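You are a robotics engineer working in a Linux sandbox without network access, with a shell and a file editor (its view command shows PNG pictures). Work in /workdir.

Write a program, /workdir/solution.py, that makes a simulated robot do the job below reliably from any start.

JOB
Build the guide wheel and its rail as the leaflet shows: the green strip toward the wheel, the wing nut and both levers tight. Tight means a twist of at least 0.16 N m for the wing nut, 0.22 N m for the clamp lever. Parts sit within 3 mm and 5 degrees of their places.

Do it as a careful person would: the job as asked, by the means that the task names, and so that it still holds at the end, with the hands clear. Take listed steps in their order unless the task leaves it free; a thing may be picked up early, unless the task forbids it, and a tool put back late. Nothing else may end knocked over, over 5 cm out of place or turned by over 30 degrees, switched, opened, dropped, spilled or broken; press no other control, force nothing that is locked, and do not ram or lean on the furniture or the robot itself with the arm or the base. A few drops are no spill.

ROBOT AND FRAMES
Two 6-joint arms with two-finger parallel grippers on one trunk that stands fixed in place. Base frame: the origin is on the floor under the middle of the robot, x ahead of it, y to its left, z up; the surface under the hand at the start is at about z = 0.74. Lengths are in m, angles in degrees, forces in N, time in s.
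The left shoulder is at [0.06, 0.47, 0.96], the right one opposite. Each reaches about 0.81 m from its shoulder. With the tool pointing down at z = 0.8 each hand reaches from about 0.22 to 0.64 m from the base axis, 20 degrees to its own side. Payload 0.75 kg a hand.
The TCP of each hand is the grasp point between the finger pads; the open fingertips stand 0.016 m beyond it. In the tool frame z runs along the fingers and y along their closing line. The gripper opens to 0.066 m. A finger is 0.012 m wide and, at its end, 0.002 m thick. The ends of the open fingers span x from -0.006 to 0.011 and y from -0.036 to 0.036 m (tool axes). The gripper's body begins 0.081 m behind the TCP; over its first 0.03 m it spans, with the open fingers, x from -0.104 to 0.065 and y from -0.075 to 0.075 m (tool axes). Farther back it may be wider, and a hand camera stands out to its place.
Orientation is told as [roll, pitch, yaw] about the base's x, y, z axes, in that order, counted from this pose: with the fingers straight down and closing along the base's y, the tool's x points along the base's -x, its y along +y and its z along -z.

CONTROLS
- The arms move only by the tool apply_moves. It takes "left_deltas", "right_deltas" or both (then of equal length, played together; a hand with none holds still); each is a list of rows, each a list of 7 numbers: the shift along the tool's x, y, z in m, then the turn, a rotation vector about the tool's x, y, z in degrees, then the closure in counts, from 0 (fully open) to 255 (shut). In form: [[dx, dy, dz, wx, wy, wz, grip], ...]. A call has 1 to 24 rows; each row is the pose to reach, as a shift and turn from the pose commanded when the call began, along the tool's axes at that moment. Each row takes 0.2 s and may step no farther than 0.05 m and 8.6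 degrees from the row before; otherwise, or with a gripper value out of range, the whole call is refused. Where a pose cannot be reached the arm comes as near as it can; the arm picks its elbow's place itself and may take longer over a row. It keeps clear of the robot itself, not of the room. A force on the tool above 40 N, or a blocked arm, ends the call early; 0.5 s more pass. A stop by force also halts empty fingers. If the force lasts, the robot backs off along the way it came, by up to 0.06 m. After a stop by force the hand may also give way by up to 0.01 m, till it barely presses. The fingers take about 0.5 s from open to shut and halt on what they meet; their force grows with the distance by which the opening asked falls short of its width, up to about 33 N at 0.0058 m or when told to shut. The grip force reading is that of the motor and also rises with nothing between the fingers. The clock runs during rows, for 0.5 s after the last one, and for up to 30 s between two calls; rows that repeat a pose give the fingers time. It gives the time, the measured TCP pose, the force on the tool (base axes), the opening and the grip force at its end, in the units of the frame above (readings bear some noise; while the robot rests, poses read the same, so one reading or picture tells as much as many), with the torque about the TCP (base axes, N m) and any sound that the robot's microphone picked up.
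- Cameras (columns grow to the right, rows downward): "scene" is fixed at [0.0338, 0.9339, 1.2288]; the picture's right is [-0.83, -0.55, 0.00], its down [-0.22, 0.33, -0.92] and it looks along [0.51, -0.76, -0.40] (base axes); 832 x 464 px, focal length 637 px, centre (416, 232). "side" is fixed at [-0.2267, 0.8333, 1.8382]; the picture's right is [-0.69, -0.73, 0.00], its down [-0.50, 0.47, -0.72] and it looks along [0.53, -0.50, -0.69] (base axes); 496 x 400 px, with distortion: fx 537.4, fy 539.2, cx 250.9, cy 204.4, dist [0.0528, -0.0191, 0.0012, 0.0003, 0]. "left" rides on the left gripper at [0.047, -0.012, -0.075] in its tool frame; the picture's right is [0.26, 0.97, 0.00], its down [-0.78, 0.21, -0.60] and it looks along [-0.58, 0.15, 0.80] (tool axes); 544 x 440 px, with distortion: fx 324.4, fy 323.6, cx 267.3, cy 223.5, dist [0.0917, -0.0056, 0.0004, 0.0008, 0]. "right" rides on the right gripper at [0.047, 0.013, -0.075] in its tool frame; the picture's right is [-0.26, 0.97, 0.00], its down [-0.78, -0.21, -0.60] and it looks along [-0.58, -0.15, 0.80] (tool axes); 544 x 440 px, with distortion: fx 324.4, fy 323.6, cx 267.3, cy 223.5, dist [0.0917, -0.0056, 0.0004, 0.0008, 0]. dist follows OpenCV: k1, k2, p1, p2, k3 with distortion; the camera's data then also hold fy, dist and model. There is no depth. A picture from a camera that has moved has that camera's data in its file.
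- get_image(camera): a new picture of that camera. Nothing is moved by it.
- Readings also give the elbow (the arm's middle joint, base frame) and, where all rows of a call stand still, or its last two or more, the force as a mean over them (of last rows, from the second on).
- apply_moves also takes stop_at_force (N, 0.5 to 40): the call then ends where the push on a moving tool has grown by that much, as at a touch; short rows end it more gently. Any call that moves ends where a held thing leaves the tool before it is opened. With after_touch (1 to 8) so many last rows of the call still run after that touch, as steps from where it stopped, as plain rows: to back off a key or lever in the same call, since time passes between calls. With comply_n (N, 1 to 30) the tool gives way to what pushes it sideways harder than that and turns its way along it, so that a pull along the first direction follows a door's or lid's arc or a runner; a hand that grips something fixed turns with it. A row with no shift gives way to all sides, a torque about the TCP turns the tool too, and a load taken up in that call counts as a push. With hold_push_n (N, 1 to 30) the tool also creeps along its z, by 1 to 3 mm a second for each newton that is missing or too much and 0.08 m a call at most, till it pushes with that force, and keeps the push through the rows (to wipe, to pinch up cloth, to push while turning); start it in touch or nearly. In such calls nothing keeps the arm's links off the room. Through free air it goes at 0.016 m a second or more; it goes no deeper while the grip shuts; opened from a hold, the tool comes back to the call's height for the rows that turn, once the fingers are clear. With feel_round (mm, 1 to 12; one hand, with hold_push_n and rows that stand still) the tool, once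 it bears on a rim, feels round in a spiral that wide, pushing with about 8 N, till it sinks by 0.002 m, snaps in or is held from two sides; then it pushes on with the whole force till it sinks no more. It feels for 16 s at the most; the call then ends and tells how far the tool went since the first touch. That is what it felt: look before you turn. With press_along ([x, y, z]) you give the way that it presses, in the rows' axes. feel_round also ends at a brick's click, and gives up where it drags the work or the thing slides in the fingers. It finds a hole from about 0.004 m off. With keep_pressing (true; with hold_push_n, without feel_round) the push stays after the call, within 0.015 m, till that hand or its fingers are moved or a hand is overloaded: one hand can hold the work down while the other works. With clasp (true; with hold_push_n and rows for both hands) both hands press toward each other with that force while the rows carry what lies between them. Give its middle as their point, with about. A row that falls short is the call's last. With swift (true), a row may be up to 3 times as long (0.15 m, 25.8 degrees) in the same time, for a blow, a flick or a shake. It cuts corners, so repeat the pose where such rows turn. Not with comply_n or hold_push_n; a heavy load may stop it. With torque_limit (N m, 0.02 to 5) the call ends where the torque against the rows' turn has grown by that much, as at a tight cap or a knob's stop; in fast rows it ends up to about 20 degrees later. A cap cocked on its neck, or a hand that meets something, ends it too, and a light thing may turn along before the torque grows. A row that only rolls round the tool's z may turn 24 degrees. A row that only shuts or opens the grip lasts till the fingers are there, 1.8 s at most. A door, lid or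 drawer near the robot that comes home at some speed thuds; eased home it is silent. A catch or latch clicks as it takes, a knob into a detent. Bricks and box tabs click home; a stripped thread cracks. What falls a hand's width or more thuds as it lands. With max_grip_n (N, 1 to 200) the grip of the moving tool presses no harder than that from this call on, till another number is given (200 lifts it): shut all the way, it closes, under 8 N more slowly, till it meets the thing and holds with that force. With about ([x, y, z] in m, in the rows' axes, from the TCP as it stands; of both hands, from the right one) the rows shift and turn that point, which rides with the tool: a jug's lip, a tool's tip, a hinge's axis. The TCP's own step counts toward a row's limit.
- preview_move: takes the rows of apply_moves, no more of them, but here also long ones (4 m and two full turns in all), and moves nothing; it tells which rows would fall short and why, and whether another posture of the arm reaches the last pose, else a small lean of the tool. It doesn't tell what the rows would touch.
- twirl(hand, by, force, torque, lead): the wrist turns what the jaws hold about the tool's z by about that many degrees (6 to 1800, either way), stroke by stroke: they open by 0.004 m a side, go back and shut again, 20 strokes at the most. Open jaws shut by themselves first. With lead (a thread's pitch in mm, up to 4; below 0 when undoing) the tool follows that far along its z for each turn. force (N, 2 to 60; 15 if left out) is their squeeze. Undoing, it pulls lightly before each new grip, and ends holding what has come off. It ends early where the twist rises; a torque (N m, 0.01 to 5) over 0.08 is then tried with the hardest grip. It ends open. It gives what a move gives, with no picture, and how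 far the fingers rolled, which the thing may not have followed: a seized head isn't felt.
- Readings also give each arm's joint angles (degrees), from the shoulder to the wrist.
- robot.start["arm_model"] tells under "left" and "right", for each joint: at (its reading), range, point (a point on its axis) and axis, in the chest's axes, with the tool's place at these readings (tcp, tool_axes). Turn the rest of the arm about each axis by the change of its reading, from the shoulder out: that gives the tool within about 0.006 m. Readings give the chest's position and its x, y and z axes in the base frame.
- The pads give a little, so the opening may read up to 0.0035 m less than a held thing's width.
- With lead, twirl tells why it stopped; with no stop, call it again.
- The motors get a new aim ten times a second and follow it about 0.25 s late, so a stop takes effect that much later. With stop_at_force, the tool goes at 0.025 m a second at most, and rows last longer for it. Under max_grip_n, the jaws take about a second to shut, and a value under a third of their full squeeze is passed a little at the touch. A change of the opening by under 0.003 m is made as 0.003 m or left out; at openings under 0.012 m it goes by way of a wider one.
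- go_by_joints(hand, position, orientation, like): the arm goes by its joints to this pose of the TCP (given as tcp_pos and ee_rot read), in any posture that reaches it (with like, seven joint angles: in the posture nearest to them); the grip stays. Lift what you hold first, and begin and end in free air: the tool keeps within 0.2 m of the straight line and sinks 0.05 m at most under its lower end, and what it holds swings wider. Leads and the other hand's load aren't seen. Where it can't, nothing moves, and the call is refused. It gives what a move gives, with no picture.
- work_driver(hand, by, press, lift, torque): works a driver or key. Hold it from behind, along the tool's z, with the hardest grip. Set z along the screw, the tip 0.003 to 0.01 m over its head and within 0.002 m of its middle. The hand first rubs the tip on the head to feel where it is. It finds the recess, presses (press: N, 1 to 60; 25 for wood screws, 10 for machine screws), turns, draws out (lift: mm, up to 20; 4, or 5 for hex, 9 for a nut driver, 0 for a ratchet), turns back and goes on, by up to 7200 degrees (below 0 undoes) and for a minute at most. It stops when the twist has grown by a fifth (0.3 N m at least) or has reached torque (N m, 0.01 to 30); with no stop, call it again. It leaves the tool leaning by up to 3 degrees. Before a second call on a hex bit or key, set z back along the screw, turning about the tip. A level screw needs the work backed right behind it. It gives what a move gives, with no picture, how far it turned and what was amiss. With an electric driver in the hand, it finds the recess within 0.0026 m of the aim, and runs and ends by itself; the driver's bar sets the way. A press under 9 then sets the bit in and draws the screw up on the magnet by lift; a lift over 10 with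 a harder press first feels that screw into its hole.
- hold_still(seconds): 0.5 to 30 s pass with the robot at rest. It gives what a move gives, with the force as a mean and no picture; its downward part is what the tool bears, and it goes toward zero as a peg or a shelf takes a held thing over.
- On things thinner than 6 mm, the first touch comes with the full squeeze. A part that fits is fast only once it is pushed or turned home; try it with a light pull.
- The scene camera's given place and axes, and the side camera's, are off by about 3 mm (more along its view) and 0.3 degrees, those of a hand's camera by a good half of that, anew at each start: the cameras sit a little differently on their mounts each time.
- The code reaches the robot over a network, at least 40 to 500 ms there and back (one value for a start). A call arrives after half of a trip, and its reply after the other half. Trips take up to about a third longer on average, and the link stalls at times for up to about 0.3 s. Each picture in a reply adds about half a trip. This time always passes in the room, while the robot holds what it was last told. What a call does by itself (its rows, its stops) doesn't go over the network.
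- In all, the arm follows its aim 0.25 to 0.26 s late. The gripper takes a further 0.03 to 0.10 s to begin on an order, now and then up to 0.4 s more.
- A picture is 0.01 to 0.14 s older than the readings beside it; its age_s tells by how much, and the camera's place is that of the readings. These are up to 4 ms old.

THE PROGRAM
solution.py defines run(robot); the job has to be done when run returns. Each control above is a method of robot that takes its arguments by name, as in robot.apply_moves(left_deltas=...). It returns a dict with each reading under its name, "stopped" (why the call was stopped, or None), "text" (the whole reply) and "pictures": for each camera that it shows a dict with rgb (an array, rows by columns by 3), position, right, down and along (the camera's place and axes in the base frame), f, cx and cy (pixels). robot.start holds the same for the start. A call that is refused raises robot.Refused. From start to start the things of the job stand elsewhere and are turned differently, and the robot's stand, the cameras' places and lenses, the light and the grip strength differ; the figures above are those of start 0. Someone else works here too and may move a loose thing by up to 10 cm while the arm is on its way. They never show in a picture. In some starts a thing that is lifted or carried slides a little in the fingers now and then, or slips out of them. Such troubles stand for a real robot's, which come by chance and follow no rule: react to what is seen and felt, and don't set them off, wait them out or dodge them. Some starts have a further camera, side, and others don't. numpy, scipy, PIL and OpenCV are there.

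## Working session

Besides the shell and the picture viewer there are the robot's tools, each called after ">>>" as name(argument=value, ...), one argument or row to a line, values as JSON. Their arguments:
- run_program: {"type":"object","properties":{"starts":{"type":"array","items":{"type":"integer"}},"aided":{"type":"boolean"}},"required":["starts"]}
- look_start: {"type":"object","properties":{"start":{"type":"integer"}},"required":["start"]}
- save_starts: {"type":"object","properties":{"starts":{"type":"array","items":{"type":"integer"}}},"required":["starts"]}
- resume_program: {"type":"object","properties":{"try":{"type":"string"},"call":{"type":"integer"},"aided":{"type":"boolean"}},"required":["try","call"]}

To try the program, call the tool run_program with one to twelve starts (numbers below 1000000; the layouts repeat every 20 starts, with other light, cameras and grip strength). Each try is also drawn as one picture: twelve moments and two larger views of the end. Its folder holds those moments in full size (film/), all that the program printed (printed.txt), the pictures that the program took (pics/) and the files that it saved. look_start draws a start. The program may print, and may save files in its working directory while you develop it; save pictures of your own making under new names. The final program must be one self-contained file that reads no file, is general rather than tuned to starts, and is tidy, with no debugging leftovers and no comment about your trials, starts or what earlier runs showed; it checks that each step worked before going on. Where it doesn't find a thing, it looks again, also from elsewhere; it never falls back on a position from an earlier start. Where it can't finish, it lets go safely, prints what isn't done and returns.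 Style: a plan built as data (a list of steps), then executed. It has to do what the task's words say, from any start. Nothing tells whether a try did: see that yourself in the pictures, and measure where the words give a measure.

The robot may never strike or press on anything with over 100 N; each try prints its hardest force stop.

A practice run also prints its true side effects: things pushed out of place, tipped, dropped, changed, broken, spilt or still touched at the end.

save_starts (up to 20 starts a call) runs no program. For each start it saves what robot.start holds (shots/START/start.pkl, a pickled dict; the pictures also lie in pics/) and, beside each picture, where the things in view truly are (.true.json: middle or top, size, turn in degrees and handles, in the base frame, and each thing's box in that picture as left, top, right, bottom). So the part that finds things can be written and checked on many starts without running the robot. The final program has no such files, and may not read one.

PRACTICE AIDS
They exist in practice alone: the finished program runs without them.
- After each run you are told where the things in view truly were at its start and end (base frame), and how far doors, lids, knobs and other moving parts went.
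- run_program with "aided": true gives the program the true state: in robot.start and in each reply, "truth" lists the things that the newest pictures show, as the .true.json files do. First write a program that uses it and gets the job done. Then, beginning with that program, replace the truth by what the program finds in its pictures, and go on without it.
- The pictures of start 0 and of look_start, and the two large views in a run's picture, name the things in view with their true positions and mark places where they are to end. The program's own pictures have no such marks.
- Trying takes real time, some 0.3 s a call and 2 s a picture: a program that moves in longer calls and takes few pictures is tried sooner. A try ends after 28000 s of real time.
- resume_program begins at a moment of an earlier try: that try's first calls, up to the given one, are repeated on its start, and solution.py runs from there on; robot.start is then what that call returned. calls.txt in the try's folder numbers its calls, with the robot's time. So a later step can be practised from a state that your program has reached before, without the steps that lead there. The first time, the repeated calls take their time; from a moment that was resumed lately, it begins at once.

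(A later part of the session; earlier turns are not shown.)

```bash
cd /workdir; cat src/c_vision.py src/d_calibration.py src/e_parts.py src/f_room.py
```

```text
from b_arm import *  # DEV


# ---------------------------------------------------------------- pictures and edge models

# Points of one finger in tool axes, y counted from its inner face: tip corners, inner edge, outer edge.
FINGER = np.array([[8.8, 0, 15.9], [-1.0, -0.2, 15.6], [-24.3, 6.2, -50], [8.8, 1.5, 15.9], [17.8, 22.4, -30]]) * MM
RED, DARK, ANY = (1, 0, 0), (-0.4, -0.4, -0.4), (0, 0, 0)
KNUCKLE = np.array([[19, 60, -60], [-28, 60, -60], [-28, 7, -60], [25, 28, -42]]) * MM


class Shot:
    """A picture with its camera's pose and lens, and the pixels that the fingers hide."""

    def __init__(self, picture, camera=None):
        self.rgb = np.ascontiguousarray(picture["rgb"])
        self.image = cv2.GaussianBlur(self.rgb.astype(np.float32), (0, 0), 0.7)
        self.hidden = np.zeros(self.rgb.shape[:2], np.uint8)
        self.focal = np.array([picture["f"], picture.get("fy", picture["f"])], float)
        self.centre = np.array([picture["cx"], picture["cy"]], float)
        self.lens = np.array(picture.get("dist", np.zeros(5)), float)
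        if camera is None:
            u, _, v = np.linalg.svd(np.array([picture["right"], picture["down"], picture["along"]], float).T)
            camera = pose(picture["position"], u @ v)
        self.camera = camera

    def project(self, points):
        """Pixels of points; those behind the camera or far aside land outside the picture."""
        local = put(inv(self.camera), points)
        xy = local[..., :2] / np.maximum(local[..., 2:], 1e-4)
        xy /= np.maximum(np.linalg.norm(xy, axis=-1, keepdims=True) / 2.5, 1)
        x, y, r = xy[..., 0], xy[..., 1], (xy ** 2).sum(-1)
        k1, k2, p1, p2, k3 = self.lens
        bent = np.stack([2 * p1 * x * y + p2 * (r + 2 * x * x), p1 * (r + 2 * y * y) + 2 * p2 * x * y], -1)
        return (xy * (1 + r * (k1 + r * (k2 + r * k3)))[..., None] + bent) * self.focal + self.centre

    def hide_fingers(self, tool, opening):
        for side in (1, -1):
            corners = (np.vstack([FINGER, KNUCKLE]) + [0, opening / 2, 0]) * [1, side, 1]
            steps = np.linspace(0, 1, 12)[:, None, None, None]
            pixels = self.project(put(tool, corners * steps + corners[:, None] * (1 - steps)))
            cv2.fillConvexPoly(self.hidden, cv2.convexHull(pixels.reshape(-1, 2).round().astype(np.int32)), 1)
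        self.hidden = cv2.dilate(self.hidden, np.ones((7, 7), np.uint8))

    def colours(self, pixels):
        """Colours at a two-dimensional array of pixels, and which of them are in view."""
        u, v = pixels[..., 0].astype(np.float32), pixels[..., 1].astype(np.float32)
        return (cv2.remap(self.image, u, v, cv2.INTER_LINEAR, borderMode=cv2.BORDER_REPLICATE),
                cv2.remap(self.hidden, u, v, cv2.INTER_NEAREST, borderValue=1) == 0)

    def edges_near(self, pixels, normals, keys, sigma):
        """Offsets along the normals to the places where the key colours fall off, and how clear they are."""
        span = np.ceil(3 * sigma.max()) + 2
        steps = np.arange(-span, span + 0.1, 0.5)
        lines = pixels[:, None] + steps[:, None] * normals[:, None]
        aside = 1.5 * normals[:, None, ::-1] * [1, -1]
        colour, seen = self.colours(lines)
        colour = (colour + self.colours(lines + aside)[0] + self.colours(lines - aside)[0]) / 3
        change, steps = colour[:, :-2] - colour[:, 2:], steps[2:-2]
        fall = np.where(keys.any(1)[:, None], np.einsum("nlc,nc->nl", change, keys), np.linalg.norm(change, axis=-1) - 1)
        before, here, after = fall[:, :-2], fall[:, 1:-1], fall[:, 2:]
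        peak = (here >= before) & (here > after) & (here > 1.5) & seen[:, 1:-3] & seen[:, 3:-1]
        merit = peak * here * np.exp(-0.5 * (steps / (1.5 * sigma[:, None])) ** 2)
        best = np.arange(len(pixels)), merit.argmax(1)
        a, b, c = before[best], here[best], after[best]
        offset = steps[best[1]] + 0.25 * (a - c) / np.minimum(a - 2 * b + c, -1e-6)
        found = merit[best] > 0
        return np.where(found, offset, 0), found * np.minimum(b / 8, 1)


def circle(radius, corners=72):
    a = np.arange(corners) * 2 * np.pi / corners
    return radius * np.c_[np.cos(a), np.sin(a)]


def rectangle(x0, x1, y0, y1):
    return np.array([[x0, y0], [x1, y0], [x1, y1], [x0, y1]], float)


class Prism:
    """A convex outline (mm, anticlockwise) drawn out along z, perhaps with bevelled rims and a bore.

    lines maps the names of the edges worth matching to colour weights that make the prism the brighter side, or to ANY.
    """

    def __init__(self, corners, low, high, lines=None, bore=0, bevel=0, crease=90, at=np.eye(4)):
        self.corners = np.array(corners, float) * MM
        self.low, self.high, self.bore, self.bevel = low * MM, high * MM, bore * MM, bevel * MM
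        self.keys = {name: key for names, key in (lines or {}).items() for name in names.split()}
        self.crease, self.at, self.into = crease * DEG, at, inv(at)
        sides = np.roll(self.corners, -1, 0) - self.corners
        self.outward = unit(sides)[:, ::-1] * [1, -1]
        self.ends = np.r_[0, np.cumsum(np.linalg.norm(sides, axis=1))]
        self.hull = put(at, [[x, y, z] for x, y in self.corners for z in (self.low, self.high)])

    def distance(self, points):
        """How far points lie outside the prism; below zero inside it."""
        points = put(self.into, points)
        aside = (points[:, :2] @ self.outward.T - (self.outward * self.corners).sum(1)).max(1)
        if self.bore:
            aside = np.maximum(aside, self.bore - np.hypot(points[:, 0], points[:, 1]))
        beyond = np.maximum(points[:, 2] - self.high, self.low - points[:, 2])
        return np.hypot(np.maximum(aside, 0), np.maximum(beyond, 0)) + np.minimum(np.maximum(aside, beyond), 0)

    def skin(self, spacing):
        """Points on the upper and lower outline."""
        base = self.contour(spacing)[0]
        return put(self.at, np.vstack([np.c_[base, np.full(len(base), z)] for z in (self.low, self.high)]))

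    def hides(self, points, eye):
        """Which points are hidden from the eye by this prism."""
        points, eye = put(self.into, points), put(self.into, eye)
        rays = eye - points
        normals = np.vstack([np.c_[self.outward, np.zeros(len(self.outward))], UP, -UP])
        room = np.r_[(self.outward * self.corners).sum(1), self.high, -self.low] - 0.2 * MM - points @ normals.T
        rate = rays @ normals.T + 1e-12
        enter = np.where(rate < 0, room / rate, 0).max(1)
        leave = np.where(rate > 0, room / rate, 1).min(1)
        radii = [np.linalg.norm((points + t[:, None] * rays)[:, :2], axis=1) for t in (enter, leave)]
        return (enter < leave) & (np.maximum(*radii) > self.bore)

    def contour(self, spacing):
        """Evenly spaced points round the outline, and the outward normals there."""
        count = max(int(self.ends[-1] / spacing), 24)
        way = (np.arange(count) + 0.5) * self.ends[-1] / count
        closed = np.vstack([self.corners, self.corners[:1]])
        points = np.stack([np.interp(way, self.ends, column) for column in closed.T], 1)
        return points, self.outward[np.searchsorted(self.ends, way) - 1]

    def edges(self, eye, spacing):
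        """Rows of point, direction (with the prism on its left) and colour key, for the edges that face the eye."""
        eye = put(self.into, eye)
        ring = circle(1, max(int(2 * np.pi * self.bore / spacing), 20))
        contours = [(*self.contour(spacing), ("rim", "crease", "foot")), (self.bore * ring, -ring, ("bore", "bore", ""))]
        found = []
        for (base, outward, names), (cap, up) in itertools.product(contours, ((self.high, 1), (self.low, -1))):
            facing, above = ((eye[:2] - base) * outward).sum(1), up * (eye[2] - cap)
            view, along = np.arctan2(facing, above), up * np.c_[-outward[:, 1], outward[:, 0], 0 * facing]
            kinds = ((view + np.pi / 2, (above > 0) & (facing < 0), along),
                     (0 * view + self.crease, (above > 0) & (facing > 0), along),
                     (view - np.pi / 2, (above < 0) & (facing > 0), -along))
            for name, (slope, shown, directions) in zip(names, kinds):
                inset = self.bevel * (np.c_[np.sin(slope), np.cos(slope)] - 1)
                points = np.c_[base + inset[:, :1] * outward, cap + up * inset[:, 1]]
                found.append((name, points[shown], directions[shown]))
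        front = 1 * (((eye[:2] - self.corners) * self.outward).sum(1) > 0)
        count = max(int((self.high - self.low) / spacing), 3)
        heights = np.linspace(self.low + self.bevel, self.high - self.bevel, 2 * count + 1)[1::2]
        changes = np.roll(front, 1) - front
        for i in np.flatnonzero(changes):
            points = np.c_[np.tile(self.corners[i], (count, 1)), heights]
            found.append(("sides", points, np.tile(changes[i] * UP, (count, 1))))
        return np.vstack([np.zeros((0, 9))] + [
            np.c_[put(self.at, points), directions @ self.at[:3, :3].T, np.tile(self.keys[name], (len(points), 1))]
            for name, points, directions in found if name in self.keys])


def outline(shape, T, eye, others=()):
    """Edge points, directions and key colours of a shape at pose T, without what it or other things hide."""
    local = put(inv(T), eye)
    found = []
    for prism in shape:
        rows = prism.edges(local, 0.015 * np.linalg.norm(local))
        for other in shape:
            if other is not prism:
                rows = rows[~other.hides(rows[:, :3], local)]
        found.append(rows)
    rows = np.vstack(found)
    rows = np.c_[put(T, rows[:, :3]), rows[:, 3:6] @ T[:3, :3].T, rows[:, 6:]]
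    for other_shape, place in others:
        for prism in other_shape:
            rows = rows[~prism.hides(put(inv(place), rows[:, :3]), put(inv(place), eye))]
    return rows[:, :3], rows[:, 3:6], rows[:, 6:]


def match(shot, points, directions, keys, sigma):
    """For the model points in view: which they are, pixels per metre across the edge, offsets and weights."""
    pixels = shot.project(points)
    seen = np.flatnonzero(shot.colours(pixels[None])[1][0]) if len(points) else []
    if len(seen) == 0:
        return np.zeros(0, int), np.zeros((0, 3)), np.zeros(0), np.zeros(0)
    pixels = pixels[seen]
    slopes = (shot.project(points[seen, None] + 1e-5 * np.eye(3)) - pixels[:, None]) / 1e-5
    normals = unit(np.einsum("nk,nkp->np", directions[seen], slopes))[:, ::-1] * [-1, 1]
    offset, clear = shot.edges_near(pixels, normals, keys[seen], np.full(len(seen), float(sigma)))
    return seen, np.einsum("np,nkp->nk", normals, slopes), offset, clear / (1 + (offset / sigma) ** 2) ** 2


class Fit:
    """The pose of a shape that matches a picture best, given a guess and its covariance."""

    def __init__(self, shot, shape, guess, covariance, search, others=(), start=None):
        self.pose, prior = guess if start is None else start, np.linalg.inv(covariance)
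        for sigma in np.r_[np.geomspace(max(search, 1), 1, 2 + int(2.5 * np.log(max(search, 1)))), 0.8]:
            points, directions, keys = outline(shape, self.pose, shot.camera[:3, 3], others)
            seen, slopes, offset, weight = match(shot, points, directions, keys, sigma)
            J = np.c_[np.cross(points[seen] - self.pose[:3, 3], slopes), slopes]
            weighted = J.T * weight / max(sigma, 1) ** 2
            self.information = weighted @ J
            self.covariance = np.linalg.inv(self.information + prior)
            step = self.covariance @ (weighted @ offset + prior @ twist_to(self.pose, guess))
            self.pose = twisted(self.pose, step)
        self.count, self.support = len(seen), weight.sum()
        self.score = self.support / max(self.count, 12)
from c_vision import *  # DEV


# ---------------------------------------------------------------- calibration on the base plate

BENCH = 0.74
# The plate's frame stands on the bench under the axle, with x toward the studs.
PLATE = [Prism(rectangle(-34.5, 134.3, -149.4, 149.4), 0, 10, {"rim crease": RED}, bevel=1.5)]


class FingerEdges:
    """The edges of both open fingers, in the tool's frame."""

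    def edges(self, eye, spacing):
        found = []
        for side in (1, -1):
            a, b, inner, c, outer = (FINGER + [0, JAW / 2, 0]) * [1, side, 1]
            for start, end, count in ((a, b, 6), (b, inner, 20), ((c + outer) / 2, c, 12)):
                points = start + np.outer((np.arange(count) + 0.5) / count, end - start)
                found.append(np.c_[points, np.tile([*side * unit(end - start), *DARK], (count, 1))])
        return np.vstack(found)


def overhead(shot, xs, ys, z):
    """The picture laid on a level plane: colours, and what is in view, by x and y."""
    grid = np.stack([*np.meshgrid(xs, ys, indexing="ij"), np.full((len(xs), len(ys)), z)], -1)
    return shot.colours(shot.project(grid))


def bench_coloured(colour):
    red, green, blue = np.moveaxis(colour, -1, 0)
    return (red < 0.86 * green) & (blue > 0.82 * green) & (blue < 1.2 * green)


def pale_patch(shot, inside, around, near=None):
    """Merit and rough pose of a pale rectangle with bench round it; both are given as x0, x1, y0, y1 in mm."""
    xs, ys = np.arange(0.1, 1.1, 0.004), np.arange(-0.6, 0.6, 0.004)
    colour, seen = overhead(shot, xs, ys, BENCH + 10 * MM)
    pale = (colour[..., 0] > 0.87 * colour[..., 1]) & (colour[..., 2] > 0.7 * colour[..., 1]) & (colour.sum(-1) > 200)
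    evidence = ((1.0 * pale - bench_coloured(colour)) * seen).astype(np.float32)
    cells = np.stack([*np.mgrid[-66:67, -66:67], np.zeros((133, 133))], -1) * 4
    best = (-np.inf, np.eye(4))
    for yaw in np.arange(-30, 31, 3) * DEG:
        x, y, _ = np.moveaxis(cells @ rz(yaw), -1, 0)
        core, whole = [(x > x0) & (x < x1) & (y > y0) & (y < y1) for x0, x1, y0, y1 in (inside, around)]
        weights = (core / core.sum() - (whole & ~core) / (whole & ~core).sum()) / 2
        merit = cv2.filter2D(evidence, -1, weights.astype(np.float32), borderType=cv2.BORDER_CONSTANT)
        if near is not None:
            merit *= np.hypot(xs[:, None] - near[0], ys - near[1]) < near[2]
        i, j = np.unravel_index(merit.argmax(), merit.shape)
        if merit[i, j] > best[0]:
            best = merit[i, j], pose([xs[i], ys[j], BENCH], rz(yaw))
    return best


def plate_guess(shot, near=None):
    return pale_patch(shot, (-35, 135, -150, 150), (-59, 159, -174, 174), near)


def leaflet_guess(shot, plate):
    """Merit and pose of the middle of the leaflet's lower edge."""
    return pale_patch(shot, (0, 20, -210, 210), (-24, 20, -250, 250), (*put(plate, [0.27, 0, 0])[:2], 0.18))


class Calibration:
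    """Estimates the errors of both arms and the plate's pose together, from all sightings."""

    def __init__(self, arms, plate):
        self.arms, self.first_guess = arms, plate
        size = len(UNKNOWN)
        self.slots = {side: slice(i * size, (i + 1) * size) for i, side in enumerate(HANDS)}
        self.prior = np.r_[UNKNOWN, UNKNOWN, 10 * DEG, 0.05, 0.05, 0.01]
        self.values = np.zeros(len(self.prior))
        self.covariance = np.diag(self.prior ** 2)
        self.sightings = []

    @property
    def plate(self):
        return twisted(self.first_guess, np.r_[0, 0, self.values[-4:]])

    def view(self, arm, q):
        """The camera's pose, the thing that it is checked on, and how their mismatch varies with the unknowns."""
        J = np.zeros((6, len(self.values)))
        if q is None:
            J[:, self.slots[arm.side]][:, 10:] = carried(-arm.mount[:3, 3])
            return arm.mount, np.eye(4), J, spread(0.05, 0.15)
        camera, by_errors, by_joints = arm.camera_at(q)
        across = carried(self.plate[:3, 3] - camera[:3, 3])
        J[:, self.slots[arm.side]], J[2:, -4:] = across @ by_errors, -np.eye(4)
        scatter = by_joints @ by_joints.T * (0.03 * DEG) ** 2 + spread(0.03, 0.1)
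        return camera, self.plate, J, across @ scatter @ across.T

    def doubt(self, arm, q):
        """Covariance of the plate's pose as the camera would see it."""
        _, _, J, scatter = self.view(arm, q)
        return J @ self.covariance @ J.T + scatter

    def add(self, arm, q, camera, fit):
        """Takes in a sighting of the plate at joint readings q, or of the fingers if q is None."""
        noise = np.linalg.inv(fit.information + np.linalg.inv(spread(20, 100)))
        self.sightings.append((arm, q, inv(camera) @ fit.pose, noise))
        for turn in range(5):
            H, b = np.diag(self.prior ** -2), -self.values / self.prior ** 2
            for arm, q, relative, noise in self.sightings:
                camera, thing, J, scatter = self.view(arm, q)
                miss, weight = twist_to(thing, camera @ relative), np.linalg.inv(noise + scatter)
                if turn > 1:
                    weight /= 1 + miss @ weight @ miss / 20
                H, b = H + J.T @ weight @ J, b - J.T @ weight @ miss
            self.covariance = np.linalg.inv(H)
            self.values = self.values + self.covariance @ b
            for side, slot in self.slots.items():
                self.arms[side].errors = self.values[slot]

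    def check_fingers(self, arm, picture):
        shot = Shot(picture, arm.mount)
        fit = Fit(shot, [FingerEdges()], np.eye(4), self.doubt(arm, None), 12)
        if fit.score > 0.5:
            self.add(arm, None, shot.camera, fit)
        return fit

    def check_plate(self, arm, shot, others=()):
        doubt = self.doubt(arm, arm.q)
        fit = Fit(shot, PLATE, self.plate, doubt, np.clip(1500 * np.sqrt(np.trace(doubt[3:, 3:])), 3, 16), others)
        if fit.score < 0.7:
            again = Fit(shot, PLATE, self.plate, doubt, 12, others, plate_guess(shot, (*self.plate[:2, 3], 0.1))[1])
            fit = again if again.support > fit.support else fit
        if fit.score > 0.65 and fit.count > 40:
            self.add(arm, arm.q.copy(), shot.camera, fit)
        return fit
from d_calibration import *  # DEV


# ---------------------------------------------------------------- the parts

FACE, SILHOUETTE = "rim crease bore", "rim foot sides"
SCARLET, BLUE = (0.8, -0.8, 0), (0, -1.1, 0.85)
WING = [[10, 4.4], [23.6, 10.4], [23.6, 22.8], [21.1, 24.8], [4, 16.9]]
HOLE = 0.115

# Each frame stands in the middle of the part's underside, as it is fitted.
SHAPES = {
    "bush": [Prism(circle(15.85), 0, 14.2, {"crease bore": RED, "rim": (0.6, 0, -0.6), "foot sides": (0, 0, -1)}, 6.45, 1)],
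    "disc": [Prism(circle(79.8), 0, 3.5, {"rim crease": RED}, 6.3, 0.5),
             Prism(circle(33.8), 3.5, 6, None, 6.3),
             Prism(circle(15), 6, 50, {"crease bore": RED}, 6.3, 0.7)],
    "tyre": [Prism(circle(53.8), 0, 35.8, {SILHOUETTE: (0.7, 0, -0.7), "bore": RED}, 35.4, 3.6, 57)],
    "hub": [Prism(circle(35.2), 0, 20, {"foot sides": RED}, 16.4, 1),
            Prism(circle(44.2), 20, 24, {"rim crease": RED}, 16.4, 0.7),
            Prism(circle(25.9), 24, 37.2, {FACE: RED}, 16.4, 0.7)],
    "bearing": [Prism(circle(15.7), 0, 15.9, {FACE: RED}, 6.4, 0.8),
                Prism(circle(13.4), 16.1, 16.2, {FACE: (-1, 0, 0)}, 8.9)],
    "spacer": [Prism(circle(11.9), 0, 11.9, {"crease bore": (1.5, 0, 0), SILHOUETTE: (0, -0.6, -0.6)}, 6.3, 0.7)],
    "nut": [Prism(circle(12), 0, 15.4, {SILHOUETTE: SCARLET, "crease bore": RED}, 4.1, 0.7),
            *[Prism(WING, -3, 3, {SILHOUETTE: SCARLET}, 0, 1, at=pose(R=rz(a) @ rx(np.pi / 2))) for a in (0, np.pi)]],
    "sleeve": [Prism(circle(16.35), 0, 42, {"crease bore": RED, SILHOUETTE: ANY}, 4.6, 0.8)],
    "rail": [Prism(rectangle(-149.8, 149.8, -13.2, 12.8), 0, 15.8, {"rim crease": RED}, 0, 0.7),
             Prism([[-149.8, 12.8], [149.8, 12.8], [134.3, 21.8], [-134.3, 21.8]], 0, 15.4, {SILHOUETTE: (0, 0.8, -1)}),
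             *[Prism(circle(5.6), 15.7, 15.8, {"bore": RED}, 4.6, at=pose([x, 0, 0])) for x in (HOLE, -HOLE)]],
    "lever": [Prism(circle(15.8), 0, 16, {SILHOUETTE: BLUE}, 4.2, 1),
              Prism(circle(14), 16, 42.9, {SILHOUETTE: BLUE}, 0, 4.5),
              Prism([[6, -9.1], [61.3, -5.6], [61.3, 5.6], [6, 9.1]], 34.1, 42.9, {SILHOUETTE: BLUE}, 0, 1.5)],
}
# How a lever lies on its side, with the handle along x.
LYING = pose([0, 0, 0.0175], rx(95 * DEG) @ rz(-7 * DEG))
from e_parts import *  # DEV


# ---------------------------------------------------------------- room for the hand

def block(x0, x1, y0, y1, z0, z1, spacing=16):
    """Points on the faces of a box that is given in mm."""
    axes = [np.linspace(a, b, int((b - a) / spacing) + 2) for a, b in ((x0, x1), (y0, y1), (z0, z1))]
    grid = np.stack(np.meshgrid(*axes), -1).reshape(-1, 3)
    return grid[((grid == grid.min(0)) | (grid == grid.max(0))).any(1)] * MM


def finger_skin():
    """Points on one finger in tool axes, y counted from its inner face."""
    depth = np.r_[0, 3, 6:50:5, 56:96:10]
    x0, x1 = np.maximum(-1 - 0.36 * depth, -28), np.minimum(8.8 + 0.22 * depth, 25)
    thickness = np.minimum(1.8 + 0.46 * depth, 42)
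    return np.vstack([np.c_[x0 + (x1 - x0) * across, thickness * out, 15.9 - depth]
                      for across in (0, 0.25, 0.5, 0.75, 1) for out in (0, 1)]) * MM


FINGER_SKIN = finger_skin()
BODY = np.vstack([block(-26, 26, -72, 72, -100, -78), block(-28, 28, -38, 38, -230, -100),
                  block(-112, -28, -24, 24, -140, -92), block(26, 52, -24, 24, -100, -88)])
CAMERA_BOX = block(-10, 10, -10, 10, -20, 0, 10)
BODY_MARGIN = 4 * MM

POSTS = {"axle": np.array([0, 0, 128]) * MM, "left": np.array([105.1, 115.1, 81]) * MM,
         "right": np.array([105.1, -115.1, 81]) * MM}
FIXTURES = [*PLATE, Prism(circle(15, 12), 10, 24), Prism(circle(6, 12), 24, 109), Prism(circle(4.1, 12), 109, 128),
            *[Prism(circle(4.1, 12), 10, 81, at=pose(POSTS[side] * [1, 1, 0])) for side in HANDS]]
LEAFLET = [Prism([[-12, 0], [200, 0], [150, 280], [115, 280]], -240, 240, at=pose(R=rx(np.pi / 2)))]
STAND = [Prism(rectangle(-300, 205, -700, 700), 0, 835)]
BENCH_TOP = np.array([[-0.19, -0.68], [0.42, 0.68]])
KIT = ["tyre", "disc", "rail", "hub", "lever", "lever", "nut", "bush", "sleeve", "sleeve", "bearing", "spacer"]


class Thing:
    """A part, where it was last seen, and the place that it has been fitted in."""

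    def __init__(self, kind, T=None):
        self.kind, self.pose, self.place = kind, T, None
        self.shape = SHAPES[kind]
        self.skin = np.vstack([prism.skin(6 * MM) for prism in self.shape])

    @property
    def middle(self):
        return put(self.pose, (self.skin.min(0) + self.skin.max(0)) / 2)


@functools.lru_cache
def hand_skin(side, opening):
    """Points on a hand in tool axes, and the room that each should be given."""
    finger = FINGER_SKIN + [0, opening / 2, 0]
    points = np.vstack([finger, finger * [1, -1, 1], BODY, put(CAMERA_MOUNT[side], CAMERA_BOX)])
    return points, BODY_MARGIN * (np.arange(len(points)) >= 2 * len(finger))


class Solids:
    """Shapes at their poses, to be kept clear of."""

    def __init__(self, placed):
        self.prisms = [(prism, inv(T)) for shape, T in placed for prism in shape]
        hulls = [put(T, prism.hull) for shape, T in placed for prism in shape]
        self.boxes = np.array([[hull.min(0), hull.max(0)] for hull in hulls])[..., None]

    def gap(self, points, margins=0.0, enough=0.03):
        """The least distance of points, less their margins, as far as it is under enough."""
        margins, columns, least = margins + np.zeros(len(points)), points.T.copy(), enough
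        low, high = self.boxes[:, 0] - max(enough, 0) - BODY_MARGIN, self.boxes[:, 1] + max(enough, 0) + BODY_MARGIN
        for i in np.flatnonzero(((low[..., 0] < columns.max(1)) & (high[..., 0] > columns.min(1))).all(1)):
            near = np.flatnonzero(((columns > low[i]) & (columns < high[i])).all(0))
            if len(near):
                prism, into = self.prisms[i]
                least = min(least, (prism.distance(put(into, points[near])) - margins[near]).min())
        return least


class Room:
    """What stands on and round the bench."""

    def __init__(self, plate, leaflet):
        self.plate, self.leaflet = plate, leaflet
        self.things, self.missing = [], [Thing(kind) for kind in KIT]
        self.fresh = False

    def loose(self, kind=None):
        return [thing for thing in self.things if not thing.place and kind in (None, thing.kind)]

    def at(self, place):
        return next((thing for thing in self.things if thing.place == place), None)

    def lose(self, *things):
        self.things = [thing for thing in self.things if thing not in things]
        self.missing = sorted({*self.missing, *things}, key=lambda thing: KIT.index(thing.kind))

    def parts(self, *left_out):
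        return [(thing.shape, thing.pose) for thing in self.things if thing not in left_out]

    def contents(self, *left_out):
        return [(FIXTURES, self.plate), (LEAFLET, self.leaflet), (STAND, np.eye(4)), *self.parts(*left_out)]

    def over(self, post, height):
        """The point on a post's axis at a height above the bench."""
        return put(self.plate, [*POSTS[post][:2], height])

    def on_bench(self, points, inset=0.0):
        local = put(inv(self.plate), points)[..., :2]
        return ((local > BENCH_TOP[0] + inset) & (local < BENCH_TOP[1] - inset)).all()

    def clearance(self, skin, tool, solids, enough):
        """A hand's distance from the solids and the bench."""
        points = put(tool, skin[0])
        return solids.gap(points, skin[1], min((points[:, 2] - skin[1]).min() - self.plate[2, 3], enough))
```

```bash
cd /workdir; cat src/g_planner.py src/h_cell.py src/i_survey.py
```

```text
from f_room import *  # DEV


# ---------------------------------------------------------------- choosing grasps

PAD = np.array([3, 0, 6]) * MM
Grasp = namedtuple("Grasp", "hold width opening cost family")
Place = namedtuple("Place", "kind post seat")
Move = namedtuple("Move", "arm grasp goal")


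def pinch(height, azimuth, lean, aside=0):
    """The tool's pose in a part's frame, with the middle of the pads at a height (mm) on its axis or beside it."""
    R = leaning(azimuth * DEG, lean * DEG)
    return pose(UP * height * MM + R @ ([0, aside * MM, 0] - PAD), R)


def grasps(width, heights, leans, best, azimuths=None, aside=(0,), play=(26, 12), frame=np.eye(4), toll=0,
           lenience=15, fits=True):
    """Pinches of a part, the first heights and plays being the better; those that fit it alike share a family."""
    return [Grasp(frame @ pinch(height, azimuth, lean, offset), width * MM, min((width + room) * MM, JAW),
                  toll + 0.6 * i + 1.2 * j + ((lean - best) / lenience) ** 2,
                  fits and (height, lean, offset, azimuths and azimuth))
            for i, height in enumerate(heights) for j, room in enumerate(play) for lean in leans
            for offset in aside for azimuth in azimuths or range(0, 360, 10)]


LEANS = range(15, 56, 5)
ENDWAYS = (-20, -10, 0, 10, 20, 160, 170, 180, 190, 200)
SIDEWAYS = rx(-np.pi / 2)
GRASPS = {
    "bush": grasps(31.7, [14, 16], LEANS, 30),
    "disc": grasps(30, [38, 45], LEANS, 25),
    "tyre": grasps(18.4, [28, 33, 38], LEANS, 30, aside=(-44.6, 44.6), play=[18]),
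    "hub": grasps(51.8, [38], LEANS, 25, play=[14]),
    "bearing": grasps(31.4, [20], LEANS, 25),
    "spacer": grasps(23.8, [13.5], LEANS, 25),
    "nut": grasps(24, [13.5], LEANS, 20, ENDWAYS)
    + grasps(47.2, [25], range(0, 51, 10), 10, (90, 270), play=[18], toll=1, fits=False)
    + [grasp for x in (-18, 18) for grasp in grasps(6, [23], range(0, 51, 10), 10, ENDWAYS, play=[14],
                                                    frame=pose([x * MM, 0, 0]), toll=2, fits=False)],
    "sleeve": grasps(32.7, [28, 38], LEANS, 25),
    "rail": grasps(35, [14], range(0, 51, 10), 10, (0, 180), frame=pose([0, 4.3 * MM, 0]), fits=False),
    "lever": grasps(31.6, [10], range(45, 61, 5), 50, [-90], play=[18])
    + [grasp for side in (1, -1) for rise in (0, 4, 7) for skew in (0, -10, 10, -20, 20) for grasp in grasps(
        30 + abs(skew) / 4, [0, -5, 5], side * np.arange(35, 146, 5), 85 * side, [-90 * side], lenience=30,
        frame=pose([0, rise * MM, 16 * MM], ry(skew * DEG)), toll=rise / 4 + abs(skew) / 12, fits=False)]
    + grasps(43, [0, 5], range(0, 56, 5), 10, ENDWAYS, frame=pose([0, 0, 21.5 * MM], SIDEWAYS), toll=0.5, fits=False)
    + grasps(9, [5, 9], range(0, 56, 5), 10, ENDWAYS, frame=pose([0.032, 0, 0.0385], SIDEWAYS), toll=1.5, fits=False),
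}
WEIGHTS = {"disc": 5.0, "tyre": 2.0, "hub": 1.0, "sleeve": 1.0, "rail": 3.3}
THREADED = ("nut", "lever")
SWING = 30 * DEG
HOVER = 22 * MM
DETOUR = 2.5
SPOT_ROWS = np.r_[-48:-24:6, -24:24:4, 24:49:6] / 100


def backed(T, distance):
    return T @ pose([0, 0, -distance])


def approach(tool):
    """The poses by which the open hand comes to a grasp; it looks from the first."""
    return [backed(raised(tool, 14 * MM), 60 * MM), raised(tool, 14 * MM), tool]


def let_go(grasp):
    """The opening that frees a part."""
    return min(grasp.opening, grasp.width + max((grasp.opening - grasp.width) / 2, 9 * MM))


def strain(q):
    """How awkward postures are: stretched out, with a straight wrist, twisted far or near a joint's end."""
    beyond = np.maximum(q - JOINT_HIGH, JOINT_LOW - q).max(-1) / DEG
    _, _, elbow, twist, bend, roll = np.moveaxis(q / DEG, -1, 0)
    cost = ((np.minimum(elbow + 55, 0) / 11) ** 2 + (np.minimum(bend - 28, 0) / 14) ** 2
            + 0.6 * (twist / 90) ** 2 + 0.3 * (roll / 120) ** 2 + (np.maximum(beyond + 8, 0) / 4) ** 2)
    return np.where(beyond < 0, cost, np.inf)


def follow(arm, poses):
    """The strain of passing through poses, for one run of poses or many side by side."""
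    q = postures(arm.shoulder, np.array(poses)) - arm.errors[:6]
    smooth = (np.abs(np.diff(q, axis=0)) < 50 * DEG).all((0, -1))
    return np.where(smooth, strain(q).max(0), np.inf)


def cheapest(options, extra, bound=np.inf):
    """The least total cost and its option, of (cost, option) pairs whose extra cost is worked out on demand."""
    best = (bound, None)
    for cost, option in sorted(options, key=lambda pair: pair[0]):
        if cost >= best[0]:
            break
        total = cost + extra(option)
        if total < best[0]:
            best = total, option
    return best


class Planner:
    """Finds an arm, a grasp and, where need be, a stop on the bench that get a part to its place."""

    def __init__(self, room, arms, thing, gone=(), ahead=()):
        self.room, self.thing = room, thing
        self.others = room.contents(thing, *gone) + list(ahead)
        self.solids = Solids(self.others)
        self.arms, self.grasps = list(arms.values()), GRASPS[thing.kind]
        self.holds = np.array([grasp.hold for grasp in self.grasps])
        self.tolls = np.array([grasp.cost for grasp in self.grasps])
        self.far_ends = {}

    def crowding(self, arm, poses, opening, solids):
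        """The cost of passing close to things with the hand; what lies under it may be closer."""
        skin, least = hand_skin(arm.side, opening), np.inf
        for tool in poses:
            least = min(least, self.room.clearance(skin, raised(tool, 3 * MM), solids, 6 * MM))
            if least < 1.5 * MM:
                return np.inf
        return (max(6 * MM - least, 0) / (2 * MM)) ** 2

    def with_strain(self, T, costs):
        """Costs by arm and grasp, with the strain of grasping the part at pose T added."""
        axes = T[2, :3] @ self.holds[:, :3, :3]
        costs = np.where((axes[:, 2] < -0.45) & (np.abs(axes[:, 1]) < 0.25), costs + 10 * axes[:, 1] ** 2, np.inf)
        for row, arm in zip(costs, self.arms):
            hopeful = np.isfinite(row)
            row[hopeful] += follow(arm, approach(T @ self.holds[hopeful]))
        return costs

    def with_crowding(self, T, costs, bound=np.inf, wanted=1):
        """Costs by arm and grasp, with crowding at pose T added, for as many of the cheapest as are wanted."""
        totals, solids = np.full(costs.shape, np.inf), Solids([(self.thing.shape, T), *self.others])
        for i in zip(*np.unravel_index(np.argsort(costs, axis=None), costs.shape)):
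            if costs[i] >= bound or (totals <= costs[i] + 0.2).sum() >= wanted:
                break
            grasp = self.grasps[i[1]]
            poses = approach(T @ grasp.hold)[::-1]
            totals[i] = costs[i] + self.crowding(self.arms[i[0]], poses, grasp.opening, solids)
        return totals

    def choice(self, costs, goal=None):
        """The least of the costs, and the move that goes with it."""
        i, j = np.unravel_index(costs.argmin(), costs.shape)
        return costs[i, j], Move(self.arms[i], self.grasps[j], goal) if costs[i, j] < np.inf else None

    def fitting(self, arm, place, grasp):
        """Cost and seated pose of the best way down a post."""
        goals = np.array([pose(self.room.over(place.post, place.seat), rz(a * DEG)) for a in range(0, 360, 10)])
        tools, tip = goals @ grasp.hold, POSTS[place.post][2] - place.seat
        swing = [raised(goals @ pose(R=rz(-turn)) @ grasp.hold, tip - 5 * MM) for turn in np.linspace(0, SWING, 4)]
        down = swing if place.kind in THREADED else [tools]
        poses = np.array([raised(tools, tip + HOVER), *down, *approach(down[-1])[1::-1]])
        cost, i = cheapest(zip(follow(arm, poses), range(len(goals))),
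                           lambda i: self.crowding(arm, poses[1:, i], let_go(grasp), self.solids))
        return cost, None if i is None else goals[i]

    def onward(self, T, place):
        """Costs of going from pose T straight to a place, by arm and grasp, but for the crowding at T."""
        if place not in self.far_ends:
            families = {grasp.family: grasp for grasp in self.grasps if grasp.family}
            ends = [{family: self.fitting(arm, place, grasp)[0] for family, grasp in families.items()}
                    for arm in self.arms]
            self.far_ends[place] = np.array([[end.get(grasp.family, np.inf) for grasp in self.grasps] for end in ends])
        return self.with_strain(T, self.tolls + self.far_ends[place])

    def takings(self, wanted=1):
        """Costs of the easiest ways to take the part as it lies."""
        T = self.thing.pose
        return self.with_crowding(T, self.with_strain(T, np.tile(self.tolls, (len(self.arms), 1))), wanted=wanted)

    def spots(self):
        """Poses on the bench where the part, lying as it does, has room all round."""
        thing = self.thing
        turns = range(0, 360, 30) if thing.kind in THREADED or tilt_of(thing.pose) > 0.5 else range(0, 360, 60)
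        resting = moved(thing.pose, [*-thing.middle[:2], self.room.plate[2, 3] - put(thing.pose, thing.skin)[:, 2].min()])
        for x, y, turn in itertools.product((-0.15, -0.115, -0.04, 0.05), SPOT_ROWS, turns):
            T = pose([*put(self.room.plate, [x, y, 0])[:2], 0], rz(turn * DEG)) @ resting
            points = put(T, thing.skin[::3])
            if self.room.on_bench(points, 0.02) and self.solids.gap(points, enough=0.02) >= 0.02:
                yield T

    def staging(self, goals, onward=None, bound=np.inf):
        """The best move that lays the part at one of the goals, counting the costs of going on from there."""
        takings, best, options = self.takings(np.inf), (bound, None), []
        for T in goals:
            later = onward(T) if onward else np.zeros(1)
            if later.min() < bound:
                there = self.with_strain(T, takings)
                options.append((there.min() + later.min(), len(options), T, there, later))
        for tried, (rough, _, T, there, later) in enumerate(sorted(options)):
            if rough >= best[0] - 0.1 * tried:
                break
            later = self.with_crowding(T, later, best[0] - there.min()).min() if onward else 0
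            if later < best[0]:
                cost, move = self.choice(self.with_crowding(T, there, best[0] - later), T)
                best = min(best, (cost + later, move), key=lambda pair: pair[0])
        return best if best[1] else (np.inf, None)

    def next_move(self, place):
        """A move straight to the place, or else one that leaves the part better placed on the bench."""
        best = self.choice(self.with_crowding(self.thing.pose, self.onward(self.thing.pose, place)))
        if best[0] > DETOUR + 1:
            cost, move = self.staging(self.spots(), lambda T: self.onward(T, place), best[0] - DETOUR)
            best = (cost + DETOUR, move) if move else best
        return best
from g_planner import *  # DEV


# ---------------------------------------------------------------- moving about the bench

PARK = np.array([0.3, 0.45, 1.0])
PASSING = 20 * MM
SWEEP = np.array([0.7, 0.7, 0.5, 0.2, 0.25, 0.1])
SHOULDER = np.eye(6)[1]
LIFTS = sorted(itertools.product(np.array([0, 7, 15, 28]) * DEG, repeat=2), key=sum)


def bearing(arm, point):
    return np.arctan2(*(point - arm.shoulder)[1::-1])


class Cell:
    """The robot at its bench: it moves the arms clear of things, and looks."""

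    def __init__(self, robot):
        self.rig = Rig(robot)
        self.arms = self.rig.arms
        scene = Shot(robot.start["pictures"]["scene"])
        plate = plate_guess(scene)[1]
        self.room = Room(plate, leaflet_guess(scene, plate)[1])
        self.calibration = Calibration(self.arms, plate)
        self.in_work = None

    def nearest_arm(self, point):
        return min(self.arms.values(), key=lambda arm: np.linalg.norm(point - arm.shoulder))

    def look(self, arm):
        self.rig.call("hold_still", seconds=0.5)
        shot = Shot(self.rig.call("get_image", camera=arm.side)["pictures"][arm.side], arm.camera_at(arm.q)[0])
        shot.hide_fingers(arm.tool, arm.opening)
        return shot

    def leeway(self, arm, corners):
        """By how much the hand and its load clear things, beyond what is asked, on a way through joint readings."""
        points, margins = hand_skin(arm.side, arm.opening)
        if arm.thing:
            carried_points = put(arm.held, arm.thing.skin)
            points, margins = np.vstack([points, carried_points]), np.r_[margins, 0 * carried_points[:, 0]]
        tools = np.array([arm.tool_at(q) for a, b in itertools.pairwise(corners)
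                          for q in np.linspace(a, b, int(np.linalg.norm(SWEEP * (b - a)) / 0.02) + 2)])
        solids = Solids(self.room.contents(arm.thing))
        gaps = np.array([self.room.clearance((points, margins), T, solids, PASSING) for T in tools])
        gone = np.r_[0, np.cumsum(np.linalg.norm(np.diff(tools[:, :3, 3], axis=0), axis=1))]
        asked = np.minimum(PASSING, np.minimum(gaps[0] + 0.2 * gone, gaps[-1] + 0.2 * (gone[-1] - gone)))
        return (gaps - asked).min() + 2 * MM

    def travel(self, arm, goal):
        """Goes to a tool pose by the joints, with the shoulder raised on the way as far as it takes."""
        q = arm.joints_for(goal)
        ways = [[arm.aim, arm.aim - first * SHOULDER, q - last * SHOULDER, q] for first, last in LIFTS]
        shortfall, way = cheapest([(0, way) for way in ways], lambda way: max(-self.leeway(arm, way), 0), 0.8 * PASSING)
        if way is None:
            raise Trouble(f"the {arm.side} arm has no free way")
        for a, b in itertools.pairwise(way):
            for q in np.linspace(a, b, int(np.ceil(np.abs(b - a).max() / (75 * DEG))) + 1)[1:]:
                arm.go(q)

    def park(self, arm):
        place = pose(PARK * [1, arm.sign, 1], TOOL_DOWN)
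        if np.abs(twist_to(arm.tool, place)[3:]).max() > 0.05:
            self.travel(arm, place)

    def call_up(self, arm, goal):
        """Sends one arm to a tool pose, with the other one out of its way."""
        for other in self.arms.values():
            if other is not arm:
                self.park(other)
        self.travel(arm, goal)
from h_cell import *  # DEV


# ---------------------------------------------------------------- finding the parts

SIGHT_LINE = unit([-0.36, 0, 0.93])
HIGH = BENCH + 0.195
# Views of the plate: distance, and the hand's lean, turn and roll.
PLATE_VIEWS = [(0.38, 10, 0, 0), (0.34, 25, 55, 0), (0.34, 25, -55, 0), (0.33, 30, 0, 70), (0.33, 30, 0, -70),
               (0.34, 40, 0, 0), (0.3, 35, 30, -30), (0.3, 35, -30, 30)]
PATCHES = [(-0.2, 0.06), (-0.2, 0.22), (-0.2, 0.38), (-0.2, 0.52), (-0.06, 0.46), (-0.06, 0.3), (-0.06, 0.13),
           (0.12, 0.08), (0.12, 0.23), (0.12, 0.38), (0.12, 0.53)]
CELL = 3 * MM

# Bounds on red over green, blue over green and green, each taken relative to the bench.
COLOURS = {"orange": [(2.05, 0, 0), (9, 0.75, 9)], "red": [(2.05, 0.8, 0), (99, 1.5, 9)],
           "bronze": [(1.15, 0, 0), (2.05, 0.68, 9)], "blue": [(0, 1.17, 0), (1.6, 9, 9)],
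           "green": [(0, 0, 0), (0.93, 0.9, 9)], "pale": [(1.2, 0.82, 0.95), (1.7, 1.14, 9)],
           "grey": [(1.14, 0.82, 0), (1.7, 1.14, 9)], "black": [(1.14, 0.82, 0), (1.7, 1.14, 0.85)]}
# How the parts look from above: the colours of their prisms, the height (mm) to look at, and how they may lie.
Look = namedtuple("Look", "colours height turns rests", defaults=([0], [np.eye(4)]))
WHOLE = slice(None)
LOOKS = {"tyre": Look({"orange": WHOLE}, 32), "disc": Look({"pale": WHOLE}, 4),
         "rail": Look({"pale": slice(1), "green": slice(1, 2)}, 16, range(0, 360, 3)), "hub": Look({"pale": WHOLE}, 26),
         "lever": Look({"blue": WHOLE}, 18, range(0, 360, 10), [LYING]), "nut": Look({"red": WHOLE}, 16, range(0, 180, 15)),
         "bush": Look({"bronze": WHOLE}, 14), "sleeve": Look({"pale": WHOLE}, 42), "bearing": Look({"grey": WHOLE}, 16),
         "spacer": Look({"black": WHOLE}, 11)}


def chart(shots, grid, colours, known):
    """How far pictures agree on one of the colours at level points, where known solids do not account for it."""
    total, weights = np.zeros(grid.shape[:2], np.float32), np.full(grid.shape[:2], 1e-3, np.float32)
    for shot in shots:
        taken = shot.hidden.copy()
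        for shape, T in known:
            for prism in shape:
                cv2.fillConvexPoly(taken, cv2.convexHull(shot.project(put(T, prism.hull)).round().astype(np.int32)), 1)
        taken = cv2.dilate(taken, np.ones((5, 5), np.uint8))
        pixels = shot.project(grid).astype(np.float32)
        colour, seen = shot.colours(pixels)
        bench = colour[seen][::16][bench_coloured(colour[seen][::16])]
        if len(bench) > 20:
            red, green, blue = cv2.split(colour / np.median(bench, 0) + 1e-3)
            traits = cv2.merge([red / green, blue / green, green])
            shown = np.any([cv2.inRange(traits, *np.array(COLOURS[name], float)) for name in colours], 0)
            free = cv2.remap(taken, pixels, None, cv2.INTER_NEAREST, borderValue=1) == 0
            weight = unit(shot.camera[:3, 3] - grid[free])[:, 2] ** 6
            total[free] += weight * shown[free]
            weights[free] += weight
    return total / weights


def stencil(shape, T):
    """Weights that compare the inside of a shape's outline, seen from above, with a band round it."""
    size = int(max(np.abs(put(T, prism.hull)[:, :2]).max() for prism in shape) / CELL) + 5
    points = np.mgrid[-size:size + 1, -size:size + 1, -1:0].reshape(3, -1).T * CELL
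    inside = np.any([prism.hides(put(inv(T), points), put(inv(T), 10 * UP)) for prism in shape], 0)
    inside = inside.reshape(2 * size + 1, -1).astype(np.float32)
    band = cv2.dilate(inside, cv2.getStructuringElement(cv2.MORPH_ELLIPSE, (7, 7))) - inside
    return inside / inside.sum() - band / band.sum()


class Surveyor(Cell):
    """Calibrates the arms on the plate, and keeps track of the parts on the bench."""

    def face(self, arm, target, distance, lean, turn=0, roll=0, lowest=HIGH):
        """Turns the camera to a point, with the hand leaning more than asked where reach or room call for that."""
        skin, solids, options = hand_skin(arm.side, JAW), Solids(self.room.contents()), []
        for more in range(0, 61, 5):
            R = leaning(bearing(arm, target) + turn * DEG, (lean + more) * DEG) @ rz(roll * DEG)
            T = pose(target - R @ (arm.mount[:3, 3] * [1, 0, 1] + distance * SIGHT_LINE), R)
            T = raised(T, max(lowest - T[2, 3], 0))
            options.append((follow(arm, [T]) + more / 3, T))
        T = cheapest(options, lambda T: 0 if self.room.clearance(skin, T, solids, PASSING) >= PASSING else np.inf)[1]
        if T is not None:
            self.call_up(arm, T)
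        return T is not None

    def views(self, arm, targets, *view):
        return [self.look(arm) for target in targets if self.face(arm, target, *view)]

    def calibrate(self):
        for arm in self.arms.values():
            self.calibration.check_fingers(arm, self.rig.robot.start["pictures"][arm.side])
        for arm, view in itertools.product(self.arms.values(), PLATE_VIEWS):
            for shot in self.views(arm, [put(self.room.plate, [0.05, 0, 0])], *view):
                self.calibration.check_plate(arm, shot)
                self.room.plate = self.calibration.plate
        for arm in self.arms.values():
            if sum(by is arm and q is not None for by, q, _, _ in self.calibration.sightings) < 5:
                raise Trouble(f"the {arm.side} hand has not seen enough of the base plate")

    def fit(self, shot, thing, guess, doubt, search, start=None):
        others = [(FIXTURES, self.room.plate), *self.room.parts(thing)]
        return Fit(shot, thing.shape, guess, doubt, search, others, start)

    def grid(self, height, around=None, radius=np.inf):
        """Level points over the bench, or over a piece of it."""
        middle = np.zeros(2) if around is None else put(inv(self.room.plate), around)[:2]
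        xs, ys = (np.arange(max(low, at - radius), min(high, at + radius), CELL) for low, high, at in zip(*BENCH_TOP, middle))
        return put(self.room.plate, np.dstack([*np.meshgrid(xs, ys, indexing="ij"), np.full((len(xs), len(ys)), height)]))

    def likely_poses(self, shots, thing):
        """Merits and rough poses of the patches on the bench that are most like a part."""
        look = LOOKS[thing.kind]
        grid, merits = self.grid(look.height * MM), 0
        turned = [pose(R=rz(turn * DEG)) @ rest for turn in look.turns for rest in look.rests]
        for colour, prisms in look.colours.items():
            evidence = chart(shots, grid, [colour], self.room.contents(thing)[0 if colour in ("pale", "grey") else 1:])
            merits += np.array([cv2.filter2D(evidence, -1, stencil(thing.shape[prisms], T), borderType=cv2.BORDER_CONSTANT)
                                for T in turned]) / len(look.colours)
        for _ in range(3):
            k, i, j = np.unravel_index(merits.argmax(), merits.shape)
            yield merits[k, i, j], pose(grid[i, j] - UP * look.height * MM, self.room.plate[:3, :3]) @ turned[k]
            merits[:, np.linalg.norm(grid - grid[i, j], axis=-1) < 0.03] = 0

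    def confirm(self, shots, thing, guess):
        """How well a part's edges match the pictures that show it best, and its pose there."""
        def worth(shot):
            ray = shot.camera[:3, 3] - guess[:3, 3]
            return shot.colours(shot.project(put(guess, thing.skin))[None])[1].mean() ** 3 * ray[2] / (ray @ ray)

        doubt = spread(6 if thing.kind == "lever" else [0.3, 0.3, 6], [3, 3, 1])
        fits = [self.fit(shot, thing, guess, doubt, 4) for shot in sorted(shots, key=worth)[-2:]]
        best = max(fits, key=lambda fit: fit.support)
        return sum(fit.support for fit in fits) / max(sum(fit.count for fit in fits), 12), best.pose

    def find(self, shots):
        """Looks for the missing parts in pictures, and tells whether none is missing any more."""
        for thing in [thing for thing in self.room.missing if shots]:
            options = [(merit, *self.confirm(shots, thing, guess)) for merit, guess in self.likely_poses(shots, thing)]
            merit, score, T = max(options, key=lambda option: option[0] * option[1])
            self.note_find(thing, merit, score, T)  # DEV
            if merit * score > 0.24:
                thing.pose = T
                self.room.missing.remove(thing)
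                self.room.things.append(thing)
        return not self.room.missing

    def survey(self):
        """Finds all loose parts anew, looking a second time from elsewhere if need be."""
        self.room.lose(*self.room.loose())
        shots = []
        for offset, roll in (((0, 0), 0), ((0.06, 0.07), 30)):
            for arm in self.arms.values():
                targets = put(self.room.plate, np.c_[np.add(PATCHES, offset), np.zeros(len(PATCHES))] * [1, arm.sign, 1])
                shots += self.views(arm, targets, 0.4, -10, 0, roll)
            if self.find(shots):
                break
        self.room.fresh = True

    def relocate(self, thing):
        """Looks for a part round where it was, and else all over the bench."""
        around = thing.middle * [1, 1, 0] + UP * BENCH
        self.room.lose(thing)
        targets = around + np.array([[-0.08, 0.05, 0], [-0.08, -0.05, 0], [0.04, 0, 0]])
        if not self.find(self.views(self.nearest_arm(around), targets, 0.36, -10)):
            self.survey()

    def glance(self, arm, point):
        """Makes sure that nothing lies round a point on the bench but what is known."""
        if not self.room.fresh:
            shots = self.views(arm, [point * [1, 1, 0] + UP * BENCH], 0.36, -10)
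            strange = chart(shots, self.grid(15 * MM, point, 0.13), COLOURS, self.room.contents())
            self.note_glance(shots, strange)  # DEV
            if cv2.blur(strange, (5, 5)).max() > 0.7:
                self.survey()
                raise Trouble("something has been moved")
```

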